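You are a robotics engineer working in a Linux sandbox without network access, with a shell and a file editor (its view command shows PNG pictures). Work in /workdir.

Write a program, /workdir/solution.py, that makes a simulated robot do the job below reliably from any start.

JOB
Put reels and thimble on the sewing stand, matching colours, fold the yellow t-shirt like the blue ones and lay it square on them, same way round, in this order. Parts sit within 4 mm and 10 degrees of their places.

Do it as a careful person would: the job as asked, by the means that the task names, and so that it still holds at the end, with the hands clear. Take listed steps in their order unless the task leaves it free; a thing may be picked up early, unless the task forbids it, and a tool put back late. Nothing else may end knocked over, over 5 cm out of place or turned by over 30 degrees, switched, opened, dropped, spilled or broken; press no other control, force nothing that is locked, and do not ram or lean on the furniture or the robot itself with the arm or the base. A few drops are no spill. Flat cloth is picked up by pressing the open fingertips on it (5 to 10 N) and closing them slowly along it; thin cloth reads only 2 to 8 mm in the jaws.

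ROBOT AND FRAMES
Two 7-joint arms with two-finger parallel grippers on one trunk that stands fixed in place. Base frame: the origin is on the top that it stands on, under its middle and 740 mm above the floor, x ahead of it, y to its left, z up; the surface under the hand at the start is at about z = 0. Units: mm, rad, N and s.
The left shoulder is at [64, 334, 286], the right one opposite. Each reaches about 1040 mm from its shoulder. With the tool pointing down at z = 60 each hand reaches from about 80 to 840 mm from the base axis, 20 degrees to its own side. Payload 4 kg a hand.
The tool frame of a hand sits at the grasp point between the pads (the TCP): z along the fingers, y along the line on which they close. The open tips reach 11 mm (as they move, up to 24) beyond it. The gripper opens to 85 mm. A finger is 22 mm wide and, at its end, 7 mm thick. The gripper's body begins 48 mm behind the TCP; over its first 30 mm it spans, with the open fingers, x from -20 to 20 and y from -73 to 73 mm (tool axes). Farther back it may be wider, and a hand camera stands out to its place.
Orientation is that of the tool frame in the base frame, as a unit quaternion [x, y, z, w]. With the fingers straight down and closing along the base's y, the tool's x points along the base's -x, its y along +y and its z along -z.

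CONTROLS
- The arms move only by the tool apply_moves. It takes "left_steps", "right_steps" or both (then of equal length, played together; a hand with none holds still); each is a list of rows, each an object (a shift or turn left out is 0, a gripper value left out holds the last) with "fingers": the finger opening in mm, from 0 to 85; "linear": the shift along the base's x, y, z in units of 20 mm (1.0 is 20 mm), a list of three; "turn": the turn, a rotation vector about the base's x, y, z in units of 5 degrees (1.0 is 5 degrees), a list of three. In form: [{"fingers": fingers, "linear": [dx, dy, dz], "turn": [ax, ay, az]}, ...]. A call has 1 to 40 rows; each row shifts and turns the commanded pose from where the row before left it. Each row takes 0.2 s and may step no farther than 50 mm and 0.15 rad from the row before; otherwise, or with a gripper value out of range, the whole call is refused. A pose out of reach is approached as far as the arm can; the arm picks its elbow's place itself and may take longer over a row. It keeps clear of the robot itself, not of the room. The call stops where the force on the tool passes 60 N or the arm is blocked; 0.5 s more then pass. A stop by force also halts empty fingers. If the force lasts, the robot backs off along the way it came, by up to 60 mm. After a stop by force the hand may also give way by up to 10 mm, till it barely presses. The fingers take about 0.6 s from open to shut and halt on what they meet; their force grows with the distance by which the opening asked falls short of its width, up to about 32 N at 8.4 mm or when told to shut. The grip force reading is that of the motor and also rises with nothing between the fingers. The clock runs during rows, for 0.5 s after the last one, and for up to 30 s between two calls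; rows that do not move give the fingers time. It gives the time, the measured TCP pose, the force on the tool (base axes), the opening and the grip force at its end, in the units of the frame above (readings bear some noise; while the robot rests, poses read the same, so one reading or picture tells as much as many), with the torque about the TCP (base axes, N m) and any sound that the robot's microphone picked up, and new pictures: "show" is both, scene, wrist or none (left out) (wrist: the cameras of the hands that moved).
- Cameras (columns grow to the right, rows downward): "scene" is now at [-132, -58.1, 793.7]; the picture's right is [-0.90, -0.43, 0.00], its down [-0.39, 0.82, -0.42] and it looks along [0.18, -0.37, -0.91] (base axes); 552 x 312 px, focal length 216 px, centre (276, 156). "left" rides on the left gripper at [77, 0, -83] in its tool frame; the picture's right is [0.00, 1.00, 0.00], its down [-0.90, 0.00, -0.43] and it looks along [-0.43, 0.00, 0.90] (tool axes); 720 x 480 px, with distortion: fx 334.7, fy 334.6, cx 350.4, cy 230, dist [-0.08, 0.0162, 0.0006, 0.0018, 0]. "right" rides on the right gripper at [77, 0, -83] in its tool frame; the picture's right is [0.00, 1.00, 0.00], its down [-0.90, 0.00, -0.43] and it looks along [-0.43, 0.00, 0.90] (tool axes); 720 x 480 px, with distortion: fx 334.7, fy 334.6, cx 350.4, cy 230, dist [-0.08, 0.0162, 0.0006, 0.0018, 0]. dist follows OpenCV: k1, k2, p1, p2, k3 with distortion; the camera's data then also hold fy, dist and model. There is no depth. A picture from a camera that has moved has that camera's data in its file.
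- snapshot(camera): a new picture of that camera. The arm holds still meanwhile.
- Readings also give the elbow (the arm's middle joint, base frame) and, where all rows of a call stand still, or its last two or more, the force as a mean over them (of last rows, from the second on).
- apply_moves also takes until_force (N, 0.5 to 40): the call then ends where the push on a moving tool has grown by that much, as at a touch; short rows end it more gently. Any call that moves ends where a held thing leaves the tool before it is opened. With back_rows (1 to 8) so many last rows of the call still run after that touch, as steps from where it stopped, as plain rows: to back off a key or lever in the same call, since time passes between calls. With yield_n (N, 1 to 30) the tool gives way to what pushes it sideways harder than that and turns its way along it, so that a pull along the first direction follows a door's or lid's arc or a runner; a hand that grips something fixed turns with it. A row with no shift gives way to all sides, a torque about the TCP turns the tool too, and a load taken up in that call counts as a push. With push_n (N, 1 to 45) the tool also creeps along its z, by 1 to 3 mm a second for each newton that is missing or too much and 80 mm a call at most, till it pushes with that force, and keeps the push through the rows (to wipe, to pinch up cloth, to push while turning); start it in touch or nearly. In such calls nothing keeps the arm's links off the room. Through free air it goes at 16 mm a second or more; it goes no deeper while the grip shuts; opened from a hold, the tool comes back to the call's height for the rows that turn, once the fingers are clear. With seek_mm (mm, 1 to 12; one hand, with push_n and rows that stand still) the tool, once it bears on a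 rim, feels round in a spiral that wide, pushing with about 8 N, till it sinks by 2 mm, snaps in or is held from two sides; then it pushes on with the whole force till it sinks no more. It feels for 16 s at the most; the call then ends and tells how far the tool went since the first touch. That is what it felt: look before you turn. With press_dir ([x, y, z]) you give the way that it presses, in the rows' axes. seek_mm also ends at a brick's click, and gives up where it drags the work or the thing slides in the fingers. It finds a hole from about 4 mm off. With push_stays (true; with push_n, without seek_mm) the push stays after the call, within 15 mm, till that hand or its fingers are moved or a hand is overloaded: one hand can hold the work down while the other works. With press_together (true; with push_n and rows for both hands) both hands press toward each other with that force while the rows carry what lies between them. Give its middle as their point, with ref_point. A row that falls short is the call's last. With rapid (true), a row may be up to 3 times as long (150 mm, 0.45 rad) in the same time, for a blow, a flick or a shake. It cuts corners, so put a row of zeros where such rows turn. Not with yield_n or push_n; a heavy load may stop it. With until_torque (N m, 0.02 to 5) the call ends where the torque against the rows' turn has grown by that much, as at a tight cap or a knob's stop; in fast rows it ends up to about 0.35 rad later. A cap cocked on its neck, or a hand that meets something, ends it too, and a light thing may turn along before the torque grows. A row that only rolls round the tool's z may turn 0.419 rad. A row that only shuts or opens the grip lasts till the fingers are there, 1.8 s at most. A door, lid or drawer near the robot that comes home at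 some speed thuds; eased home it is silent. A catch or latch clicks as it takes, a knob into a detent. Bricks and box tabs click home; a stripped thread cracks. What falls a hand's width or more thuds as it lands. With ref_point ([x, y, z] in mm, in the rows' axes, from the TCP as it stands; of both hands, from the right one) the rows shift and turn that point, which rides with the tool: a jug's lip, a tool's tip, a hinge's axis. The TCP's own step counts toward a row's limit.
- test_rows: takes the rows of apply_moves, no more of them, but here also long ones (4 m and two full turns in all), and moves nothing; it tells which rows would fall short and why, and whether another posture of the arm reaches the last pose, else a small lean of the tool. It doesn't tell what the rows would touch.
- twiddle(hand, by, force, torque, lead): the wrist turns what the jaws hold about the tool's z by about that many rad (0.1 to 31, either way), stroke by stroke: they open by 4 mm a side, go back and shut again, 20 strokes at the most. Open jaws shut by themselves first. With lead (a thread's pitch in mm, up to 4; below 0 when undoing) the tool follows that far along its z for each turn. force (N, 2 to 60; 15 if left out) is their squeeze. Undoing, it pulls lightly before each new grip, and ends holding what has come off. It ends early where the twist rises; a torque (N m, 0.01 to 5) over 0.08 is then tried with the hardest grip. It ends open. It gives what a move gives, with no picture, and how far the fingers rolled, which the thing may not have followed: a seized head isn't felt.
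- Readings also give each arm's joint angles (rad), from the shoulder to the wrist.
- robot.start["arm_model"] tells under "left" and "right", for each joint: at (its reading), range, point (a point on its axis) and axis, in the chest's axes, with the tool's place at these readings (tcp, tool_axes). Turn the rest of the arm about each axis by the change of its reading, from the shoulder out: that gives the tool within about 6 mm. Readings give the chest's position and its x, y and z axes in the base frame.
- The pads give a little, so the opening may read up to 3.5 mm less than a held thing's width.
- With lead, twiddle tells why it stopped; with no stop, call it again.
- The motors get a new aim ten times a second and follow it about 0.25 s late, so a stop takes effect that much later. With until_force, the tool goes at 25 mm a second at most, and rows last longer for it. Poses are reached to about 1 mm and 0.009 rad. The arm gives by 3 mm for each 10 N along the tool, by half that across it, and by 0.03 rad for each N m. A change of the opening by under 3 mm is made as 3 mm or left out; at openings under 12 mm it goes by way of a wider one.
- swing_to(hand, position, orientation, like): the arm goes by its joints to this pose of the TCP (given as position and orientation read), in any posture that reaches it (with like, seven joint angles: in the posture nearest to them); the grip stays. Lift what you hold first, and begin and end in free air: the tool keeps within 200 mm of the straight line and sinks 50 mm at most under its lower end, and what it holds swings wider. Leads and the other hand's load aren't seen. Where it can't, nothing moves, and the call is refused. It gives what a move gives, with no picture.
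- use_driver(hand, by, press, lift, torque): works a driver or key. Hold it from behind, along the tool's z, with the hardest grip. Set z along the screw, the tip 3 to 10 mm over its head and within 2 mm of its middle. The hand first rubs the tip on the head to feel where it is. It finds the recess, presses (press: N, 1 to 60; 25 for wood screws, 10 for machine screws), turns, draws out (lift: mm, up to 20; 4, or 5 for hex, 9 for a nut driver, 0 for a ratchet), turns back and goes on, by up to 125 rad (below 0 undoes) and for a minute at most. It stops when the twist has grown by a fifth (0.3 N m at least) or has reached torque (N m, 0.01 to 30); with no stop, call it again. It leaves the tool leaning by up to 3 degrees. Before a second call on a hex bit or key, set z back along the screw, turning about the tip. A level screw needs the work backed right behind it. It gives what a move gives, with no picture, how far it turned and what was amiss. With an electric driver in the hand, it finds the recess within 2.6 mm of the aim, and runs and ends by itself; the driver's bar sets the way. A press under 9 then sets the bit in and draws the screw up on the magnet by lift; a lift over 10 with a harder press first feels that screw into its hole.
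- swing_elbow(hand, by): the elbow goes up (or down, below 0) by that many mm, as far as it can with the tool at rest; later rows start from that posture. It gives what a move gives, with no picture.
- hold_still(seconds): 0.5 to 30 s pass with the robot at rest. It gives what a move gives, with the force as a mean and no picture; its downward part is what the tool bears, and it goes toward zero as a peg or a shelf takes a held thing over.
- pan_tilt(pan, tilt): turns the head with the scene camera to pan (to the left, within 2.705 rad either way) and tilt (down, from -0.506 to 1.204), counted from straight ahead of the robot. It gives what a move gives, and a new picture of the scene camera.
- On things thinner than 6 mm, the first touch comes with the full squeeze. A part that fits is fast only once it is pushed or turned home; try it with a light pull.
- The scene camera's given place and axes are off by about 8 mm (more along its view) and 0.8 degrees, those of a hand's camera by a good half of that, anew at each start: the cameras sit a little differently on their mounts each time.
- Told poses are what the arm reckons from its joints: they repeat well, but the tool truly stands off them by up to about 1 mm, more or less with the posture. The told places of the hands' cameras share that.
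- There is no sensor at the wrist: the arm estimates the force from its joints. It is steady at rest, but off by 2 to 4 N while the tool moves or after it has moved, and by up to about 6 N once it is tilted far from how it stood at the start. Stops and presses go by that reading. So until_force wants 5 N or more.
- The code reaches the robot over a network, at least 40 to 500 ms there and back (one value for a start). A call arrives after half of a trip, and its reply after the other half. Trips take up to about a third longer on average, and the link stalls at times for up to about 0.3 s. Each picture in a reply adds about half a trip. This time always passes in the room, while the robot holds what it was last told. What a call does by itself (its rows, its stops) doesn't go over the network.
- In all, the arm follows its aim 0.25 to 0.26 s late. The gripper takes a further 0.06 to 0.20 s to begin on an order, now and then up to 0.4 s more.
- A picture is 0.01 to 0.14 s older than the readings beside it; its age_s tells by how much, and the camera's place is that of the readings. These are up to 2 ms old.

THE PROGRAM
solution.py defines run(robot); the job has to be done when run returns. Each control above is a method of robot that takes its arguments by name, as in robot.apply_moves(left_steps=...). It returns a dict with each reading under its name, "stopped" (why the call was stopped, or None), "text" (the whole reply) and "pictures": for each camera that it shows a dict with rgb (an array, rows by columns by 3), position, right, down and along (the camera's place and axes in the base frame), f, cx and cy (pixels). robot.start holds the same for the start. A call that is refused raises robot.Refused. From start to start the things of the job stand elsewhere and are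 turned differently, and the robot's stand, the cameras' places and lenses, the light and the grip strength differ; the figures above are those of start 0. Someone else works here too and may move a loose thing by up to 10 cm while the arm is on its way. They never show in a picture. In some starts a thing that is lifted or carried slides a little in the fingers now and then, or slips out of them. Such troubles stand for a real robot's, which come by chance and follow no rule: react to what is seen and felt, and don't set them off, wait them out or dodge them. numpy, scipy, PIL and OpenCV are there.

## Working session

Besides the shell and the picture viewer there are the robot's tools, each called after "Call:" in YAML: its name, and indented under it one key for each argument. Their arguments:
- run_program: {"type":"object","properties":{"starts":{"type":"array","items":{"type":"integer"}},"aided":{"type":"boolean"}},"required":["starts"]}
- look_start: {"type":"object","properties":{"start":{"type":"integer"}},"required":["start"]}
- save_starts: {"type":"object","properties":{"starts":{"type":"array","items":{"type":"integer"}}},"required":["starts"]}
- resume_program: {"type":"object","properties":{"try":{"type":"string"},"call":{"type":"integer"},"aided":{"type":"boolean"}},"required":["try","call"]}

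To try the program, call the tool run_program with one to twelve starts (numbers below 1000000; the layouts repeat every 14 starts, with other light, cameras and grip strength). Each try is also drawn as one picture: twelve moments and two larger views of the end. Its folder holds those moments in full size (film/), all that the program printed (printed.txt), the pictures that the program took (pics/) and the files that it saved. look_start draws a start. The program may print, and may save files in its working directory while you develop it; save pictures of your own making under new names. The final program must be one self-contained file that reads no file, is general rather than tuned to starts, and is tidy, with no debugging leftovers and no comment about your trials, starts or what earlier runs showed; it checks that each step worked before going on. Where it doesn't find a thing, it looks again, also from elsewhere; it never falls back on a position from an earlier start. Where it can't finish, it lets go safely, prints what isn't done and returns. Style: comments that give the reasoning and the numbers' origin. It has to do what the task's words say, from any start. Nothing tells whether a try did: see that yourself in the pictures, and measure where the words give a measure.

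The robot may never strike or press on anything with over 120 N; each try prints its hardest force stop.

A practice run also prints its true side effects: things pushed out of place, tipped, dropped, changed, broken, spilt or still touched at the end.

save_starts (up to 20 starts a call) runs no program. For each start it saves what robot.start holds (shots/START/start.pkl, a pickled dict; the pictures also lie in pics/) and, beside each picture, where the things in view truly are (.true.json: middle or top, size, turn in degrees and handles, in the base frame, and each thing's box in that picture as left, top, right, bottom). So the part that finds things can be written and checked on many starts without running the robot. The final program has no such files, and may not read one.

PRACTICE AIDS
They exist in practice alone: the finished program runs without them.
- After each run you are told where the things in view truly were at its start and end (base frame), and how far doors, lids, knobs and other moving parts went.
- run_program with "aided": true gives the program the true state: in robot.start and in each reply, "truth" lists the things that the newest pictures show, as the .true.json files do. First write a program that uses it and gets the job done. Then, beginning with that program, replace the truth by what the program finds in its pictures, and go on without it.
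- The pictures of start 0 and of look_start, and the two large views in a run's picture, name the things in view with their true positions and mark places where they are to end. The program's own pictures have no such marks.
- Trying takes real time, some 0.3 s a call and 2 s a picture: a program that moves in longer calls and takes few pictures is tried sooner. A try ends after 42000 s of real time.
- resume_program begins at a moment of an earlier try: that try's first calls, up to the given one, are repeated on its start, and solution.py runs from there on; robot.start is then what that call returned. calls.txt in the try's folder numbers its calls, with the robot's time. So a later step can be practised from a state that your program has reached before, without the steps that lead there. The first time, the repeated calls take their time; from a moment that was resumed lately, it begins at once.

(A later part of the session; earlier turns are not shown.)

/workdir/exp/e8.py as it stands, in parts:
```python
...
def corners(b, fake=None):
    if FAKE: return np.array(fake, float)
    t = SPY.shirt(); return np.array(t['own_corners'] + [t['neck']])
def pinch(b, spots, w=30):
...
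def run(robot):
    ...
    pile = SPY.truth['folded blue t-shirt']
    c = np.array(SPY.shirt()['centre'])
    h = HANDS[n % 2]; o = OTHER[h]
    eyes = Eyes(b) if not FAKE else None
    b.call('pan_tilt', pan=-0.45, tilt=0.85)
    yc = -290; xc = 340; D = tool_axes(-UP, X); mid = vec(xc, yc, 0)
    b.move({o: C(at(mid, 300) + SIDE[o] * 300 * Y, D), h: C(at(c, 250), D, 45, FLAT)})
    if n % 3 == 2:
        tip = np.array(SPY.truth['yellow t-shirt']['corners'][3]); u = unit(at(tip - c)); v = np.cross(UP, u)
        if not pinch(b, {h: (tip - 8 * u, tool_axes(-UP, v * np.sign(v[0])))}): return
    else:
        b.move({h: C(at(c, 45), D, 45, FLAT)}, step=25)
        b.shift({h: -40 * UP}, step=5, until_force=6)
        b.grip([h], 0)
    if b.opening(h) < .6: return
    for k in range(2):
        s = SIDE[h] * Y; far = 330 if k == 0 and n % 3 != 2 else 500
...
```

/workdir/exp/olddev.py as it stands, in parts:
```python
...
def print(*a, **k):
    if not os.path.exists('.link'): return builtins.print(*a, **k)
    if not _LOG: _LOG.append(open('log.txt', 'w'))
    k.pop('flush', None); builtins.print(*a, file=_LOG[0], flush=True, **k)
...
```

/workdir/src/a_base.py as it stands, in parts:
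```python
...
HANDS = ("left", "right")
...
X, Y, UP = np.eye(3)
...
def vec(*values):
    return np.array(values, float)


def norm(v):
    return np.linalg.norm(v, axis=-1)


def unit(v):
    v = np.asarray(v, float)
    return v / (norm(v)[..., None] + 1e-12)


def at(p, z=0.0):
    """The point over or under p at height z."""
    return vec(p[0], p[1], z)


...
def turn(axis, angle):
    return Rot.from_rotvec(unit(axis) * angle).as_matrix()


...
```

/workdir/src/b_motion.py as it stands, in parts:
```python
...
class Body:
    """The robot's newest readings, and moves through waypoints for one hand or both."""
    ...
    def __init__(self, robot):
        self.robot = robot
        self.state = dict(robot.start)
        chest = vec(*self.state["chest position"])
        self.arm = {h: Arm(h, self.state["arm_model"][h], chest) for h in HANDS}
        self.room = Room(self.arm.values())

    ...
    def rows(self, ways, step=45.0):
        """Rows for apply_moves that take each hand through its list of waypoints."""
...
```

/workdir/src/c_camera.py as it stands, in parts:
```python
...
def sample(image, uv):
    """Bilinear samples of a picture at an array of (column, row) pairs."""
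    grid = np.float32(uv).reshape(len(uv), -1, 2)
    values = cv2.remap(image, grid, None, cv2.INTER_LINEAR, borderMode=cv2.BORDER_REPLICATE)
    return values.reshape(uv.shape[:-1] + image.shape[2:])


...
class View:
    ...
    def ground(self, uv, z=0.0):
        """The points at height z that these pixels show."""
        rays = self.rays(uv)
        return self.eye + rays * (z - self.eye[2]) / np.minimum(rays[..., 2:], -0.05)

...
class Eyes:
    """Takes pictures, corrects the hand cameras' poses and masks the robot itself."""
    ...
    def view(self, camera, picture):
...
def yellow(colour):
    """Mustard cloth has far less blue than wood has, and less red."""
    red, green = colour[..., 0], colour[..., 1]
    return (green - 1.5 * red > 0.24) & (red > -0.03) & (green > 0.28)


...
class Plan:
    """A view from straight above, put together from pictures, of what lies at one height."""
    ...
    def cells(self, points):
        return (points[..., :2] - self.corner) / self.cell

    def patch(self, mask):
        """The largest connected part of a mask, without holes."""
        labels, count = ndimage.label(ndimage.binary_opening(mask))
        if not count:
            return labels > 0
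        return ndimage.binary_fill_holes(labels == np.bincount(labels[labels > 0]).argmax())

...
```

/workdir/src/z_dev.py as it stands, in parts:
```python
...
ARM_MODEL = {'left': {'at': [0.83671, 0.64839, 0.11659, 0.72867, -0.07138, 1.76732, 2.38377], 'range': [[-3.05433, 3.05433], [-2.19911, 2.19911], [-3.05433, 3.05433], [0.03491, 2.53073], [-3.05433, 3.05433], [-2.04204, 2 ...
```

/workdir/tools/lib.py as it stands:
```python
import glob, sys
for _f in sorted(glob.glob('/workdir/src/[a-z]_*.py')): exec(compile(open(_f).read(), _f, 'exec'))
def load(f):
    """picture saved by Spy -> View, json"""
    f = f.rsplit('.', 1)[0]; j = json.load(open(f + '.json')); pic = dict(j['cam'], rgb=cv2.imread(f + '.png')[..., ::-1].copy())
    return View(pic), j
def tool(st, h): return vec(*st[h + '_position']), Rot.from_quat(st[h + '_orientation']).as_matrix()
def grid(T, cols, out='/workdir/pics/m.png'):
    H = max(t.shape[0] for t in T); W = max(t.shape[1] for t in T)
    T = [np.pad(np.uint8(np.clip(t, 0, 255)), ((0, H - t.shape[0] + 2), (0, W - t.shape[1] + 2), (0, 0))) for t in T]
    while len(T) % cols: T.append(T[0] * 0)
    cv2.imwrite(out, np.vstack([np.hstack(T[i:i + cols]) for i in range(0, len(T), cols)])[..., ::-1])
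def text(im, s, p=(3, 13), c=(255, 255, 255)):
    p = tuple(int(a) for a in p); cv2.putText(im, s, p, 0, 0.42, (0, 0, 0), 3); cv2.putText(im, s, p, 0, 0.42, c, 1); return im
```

```bash
cd /workdir && cat > tools/ortho.py <<'E'
"""ortho.py run tags [starts] : rows = tries, columns = stages, top-down views"""
exec(open('/workdir/tools/lib.py').read())
class Rb:
    def __init__(s, st): s.start = dict(st, arm_model=ARM_MODEL); s.start['chest position'] = [0, 0, 285.7]
def replay(d):
    """all pictures of a try as corrected views"""
    out = []; eyes = None
    for f in sorted(glob.glob(d + '/v*.png')):
        j = json.load(open(f[:-4] + '.json')); _, cam, tag = os.path.basename(f)[:-4].split('_', 2)
        if eyes is None:
            eyes = Eyes.__new__(Eyes); eyes.body = Body(Rb(j['st'])); eyes.lights = {h: [] for h in HANDS}; eyes.fix = {h: np.zeros(6) for h in HANDS}
        out.append((f, cam, tag, j, eyes))
    return out
def getview(rec):
    f, cam, tag, j, eyes = rec; eyes.body.state.update(j['st'])
    if 'fix' in j and cam in HANDS: eyes.fix[cam] = vec(*j['fix'][cam]); eyes.lights[cam] = [0] * 9
    return eyes.view(cam, dict(j['cam'], rgb=cv2.imread(f)[..., ::-1].copy()))
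def groups(d, tags=None):
    G = []
    for r in replay(d):
        if r[1] == 'scene' or (tags and r[2] not in tags): continue
        if G and G[-1][-1][2] == r[2] and r[3]['call'] - G[-1][-1][3]['call'] <= 1: G[-1].append(r)
        else: G.append([r])
    return G
def picture(views, mid, half, cell, z=4):
    W = []
    for v in views:
        w = copy(v); w.colour = v.rgb * (130 / np.median(v.rgb[np.abs(v.colour).max(2) < .1], 0)).astype(np.float32); W.append(w)
    p = Plan(W, mid, half, cell, z); return p, np.uint8(np.clip(p.colour, 0, 255)).copy()
if __name__ == '__main__':
    run, tags = sys.argv[1], sys.argv[2].split(','); cell = float(os.environ.get('CELL', 2.2)); rows = []
    ds = [f'/workdir/runs/{run}_start{s}' for s in sys.argv[3:]] or sorted(glob.glob(f'/workdir/runs/{run}_start*'), key=lambda d: int(d.split('start')[1]))
    for d in ds:
        row = []
        for g in groups(d, tags):
            t = g[-1][3]['truth'].get('yellow t-shirt'); V = [getview(r) for r in g]
            p = Plan(V, np.mean([v.ground(vec(350, 200)) for v in V], 0), 450, 6); m = p.patch(yellow(p.colour)); mid = (p.points[m].min(0) + p.points[m].max(0)) / 2 if m.any() else p.points.mean((0, 1))
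            p, im = picture(V, mid, vec(*eval(os.environ.get('HALF', '250,270'))), cell, 50 if g[0][2] == 'end' else 4)
            im = im[::-1].copy()
            if t and not os.environ.get('PLAIN'):
                for k, c in zip('0123N', t['own_corners'] + [t['neck']]):
                    u = p.cells(vec(*c)); text(im, k, (u[0] - 4, len(im) - u[1] + 4), (255, 120, 255))
            row.append(text(im, f"{d.split('start')[1]} {g[0][2]} #{g[0][3]['call']}"))
        rows.append(row)
    if os.environ.get('COLS'): grid(sum(rows, []), int(os.environ['COLS']))
    else:
        n = max(map(len, rows)); grid(sum([r + [r[0] * 0] * (n - len(r)) for r in rows if r], []), n)
E
python3 tools/ortho.py 010 trail,diag,flat,flap1,flap2,half,end 6 20 34 48 62 76
```

```text
(no output)
```

View /workdir/pics/m.png

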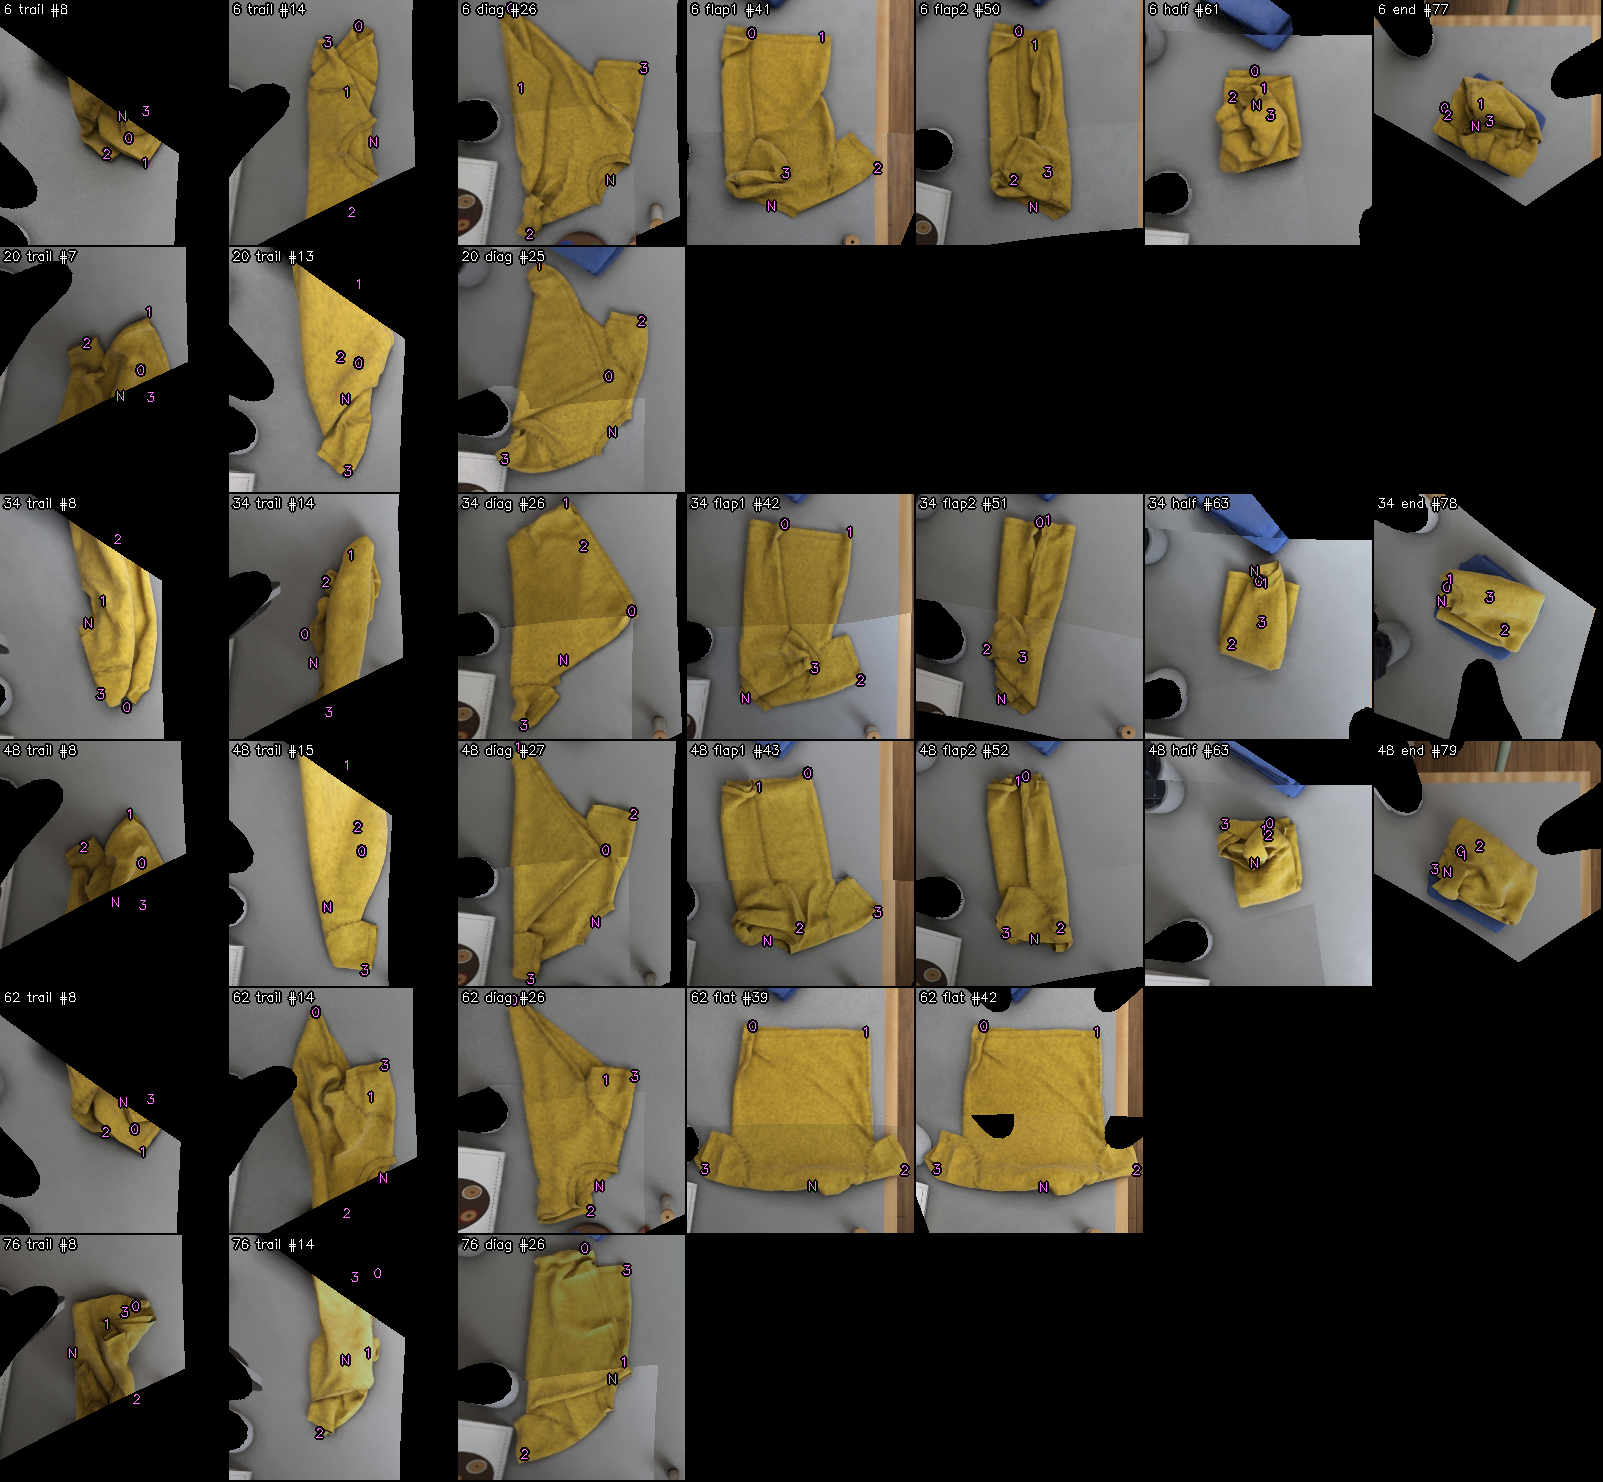

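```bash
cd /workdir && python3 tools/ortho.py 010 trail,diag,flat,flap1,flap2,half,end 90 104 118 132 146 160 && cp pics/m.png pics/m1.png && CELL=1 COLS=3 python3 tools/ortho.py 010 diag,flat 62 6 20 48; grep LENGTH runs/010*/log.txt | awk '{printf "%s %.0f\n",$1,$3}' | paste - - | cut -d' ' -f1,2,3 | sed 's/runs\/010_//g; s/\/log.txt//g'
```

```text
start104: 468	start104: 549
start118: 418	start118: 535
start132: 467	start132: 560
start146: 387	start146: 524
start160: 349	start160: 467
start20: 429	start20: 538
start34: 386	start34: 450
start48: 467	start48: 536
start6: 424	start6: 551
start62: 434	start62: 549
start76: 348	start76: 458
start90: 420	start90: 559
```

View /workdir/pics/m1.png

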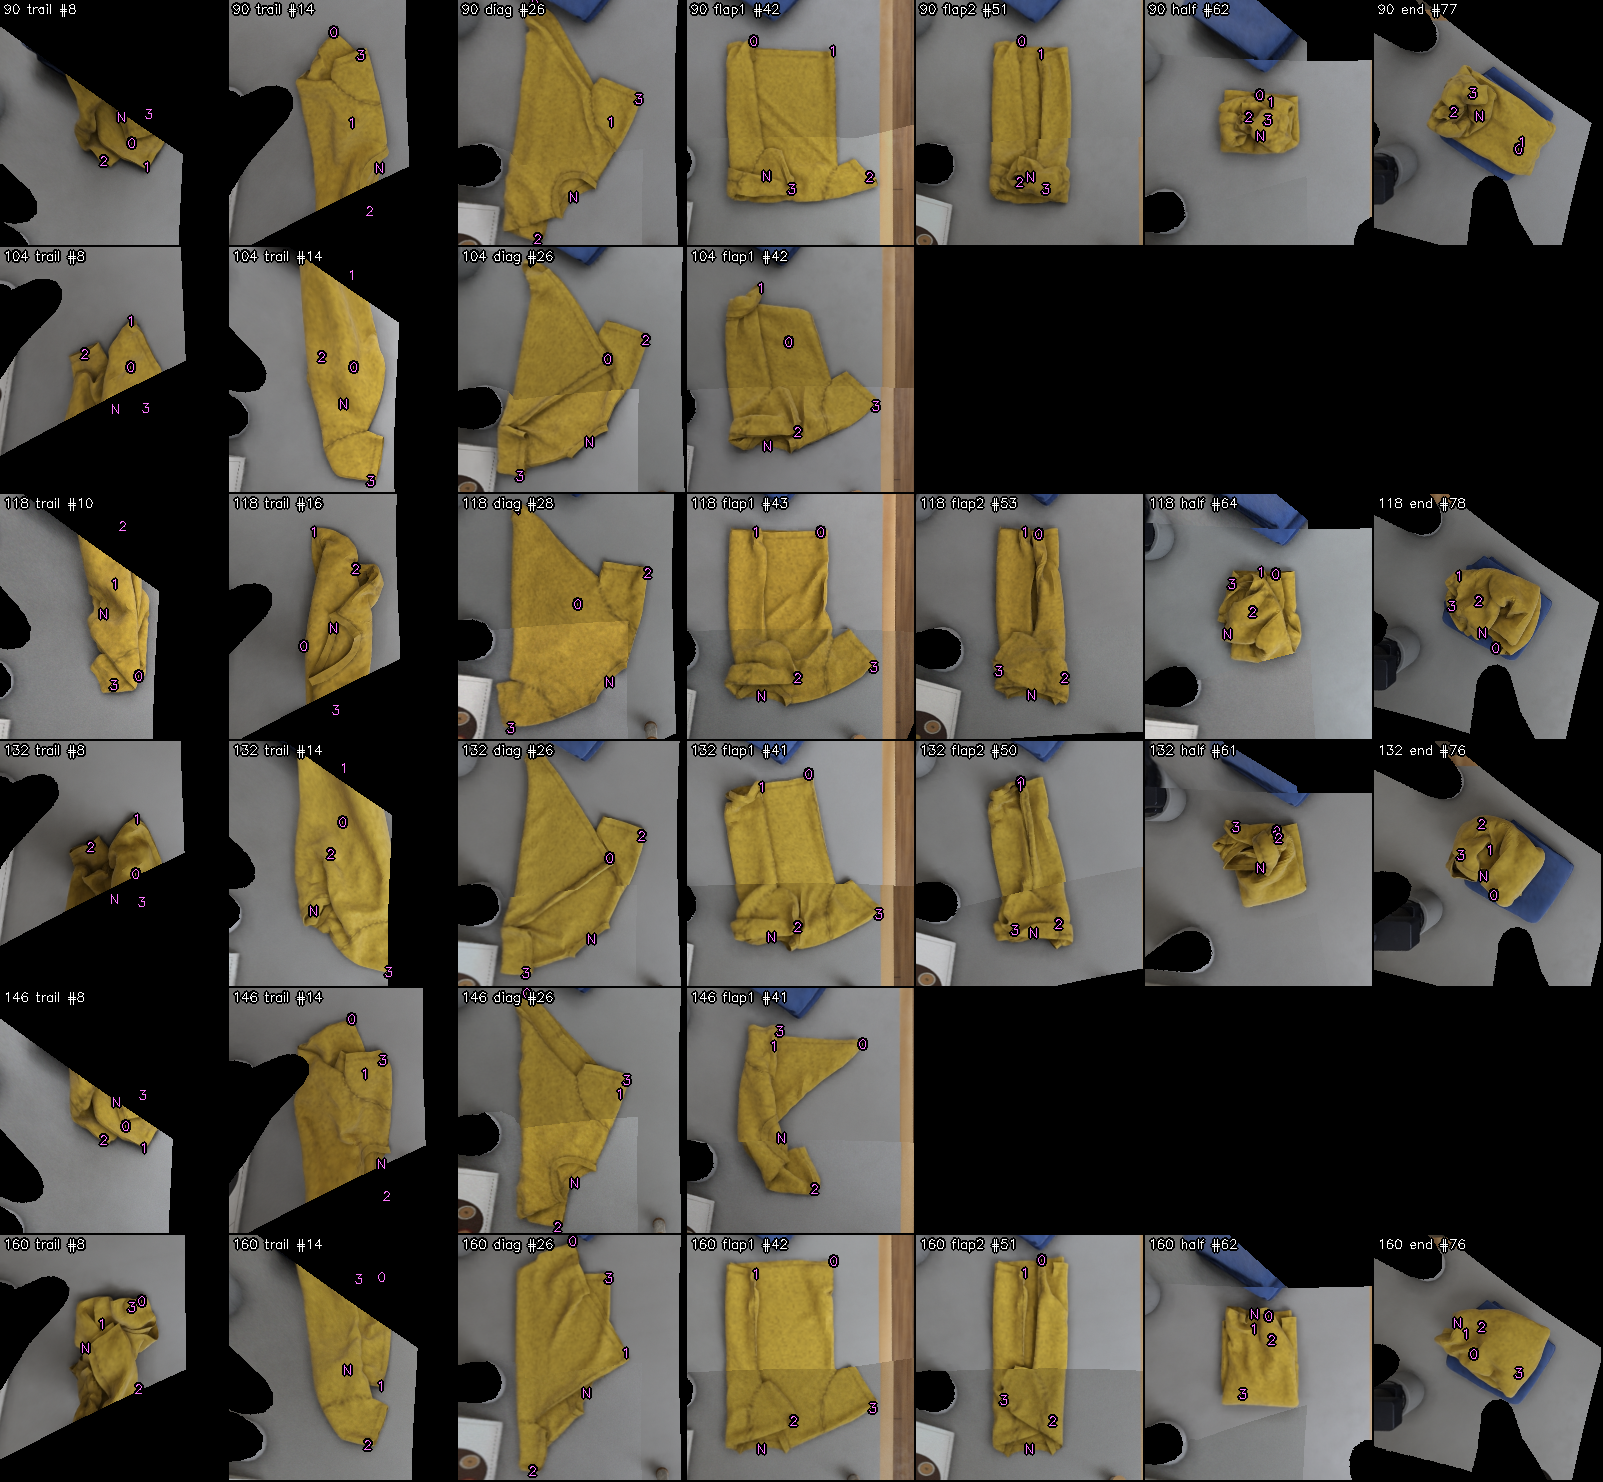

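View /workdir/pics/m.png

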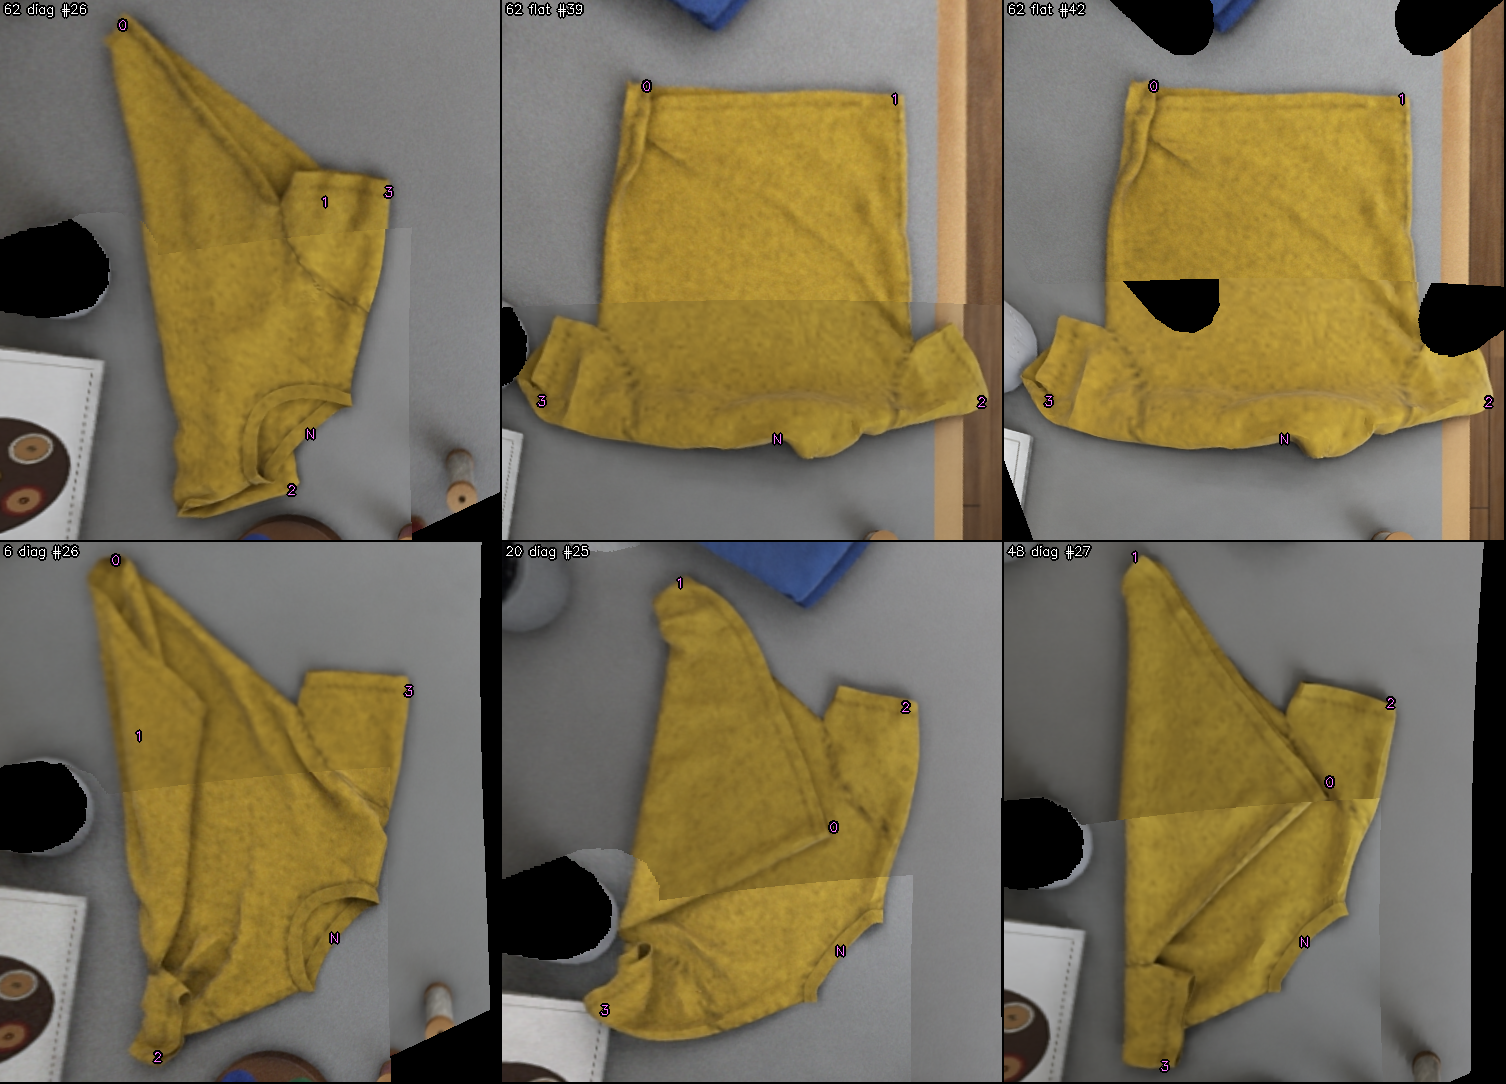

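```bash
cd /workdir && cat > /tmp/t.py <<'E'
__name__='x'
exec(open('/workdir/tools/ortho.py').read())
T=[]; acc=np.full((330*2,400*2,3),255,np.uint8)
for s,tag,k in ((6,'diag',3),(62,'diag',3),(90,'diag',3),(146,'diag',3),(20,'diag',2),(48,'diag',2),(104,'diag',2),(118,'diag',2),(132,'diag',2)):
    g=groups(f'/workdir/runs/010_start{s}',[tag])[0]; t=g[-1][3]['truth']['yellow t-shirt']; V=[getview(r) for r in g]
    N=at(t['neck']); B=at(t['own_corners'][k]); A=at(t['own_corners'][3-k]); sg=np.sign(np.cross(B-N,A-N)[2])
    ex=turn(UP,-sg*np.arctan2(96,240))@unit(B-N); ey=-sg*np.cross(UP,ex); print(s,norm(B-N),(A-N)@ex,(A-N)@ey)
    G=np.mgrid[-120:280:.5,40:-290:-.5].T; P=N+G[...,:1]*ex+G[...,1:]*ey+4*UP
    p,im=picture(V,N,420,1.0); I=sample(im,p.cells(P)); q=Plan(V,N,420,1.0); m=sample(np.uint8(q.patch(yellow(q.colour)))*255,q.cells(P))>127
    acc[m^ndimage.binary_erosion(m)]=np.random.randint(0,200,3)
    T.append(I[20:220,80:400].copy())
for x in range(-100,280,50): cv2.line(acc,((x+120)*2,0),((x+120)*2,659),(200,200,255)); text(acc,str(x),((x+120)*2,12))
for y in range(0,-290,-50): cv2.line(acc,(0,(40-y)*2),(799,(40-y)*2),(200,200,255)); text(acc,str(y),(0,(40-y)*2))
for t in T:
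    for y in (0,-20,-40,-60): t[(30-y)*2,::6]=(255,0,0)
    for x in (-50,0,50): t[::6,(x+80)*2]=(255,0,0)
grid([acc,np.vstack([np.hstack(T[i:i+3]) for i in (0,3,6)])],2)
E
python3 /tmp/t.py
```

```text
6 258.13562326807977 158.75659574927224 -406.4533716259475
62 254.568261965234 193.95765035065307 -405.74675583478444
90 260.714403131089 169.0125963796204 -398.8931464252276
146 254.95097567963924 195.41965074187928 -384.41664909824135
20 252.76866894455097 197.98987204019298 -349.0329648751056
48 254.34228905158497 174.33914972616066 -382.61189327144274
104 256.51705596314645 149.05313015983643 -390.24628683634313
118 254.0019684963091 151.435567912113 -401.8299002950556
132 254.46610776290032 183.07693492379548 -390.42007619858236
```

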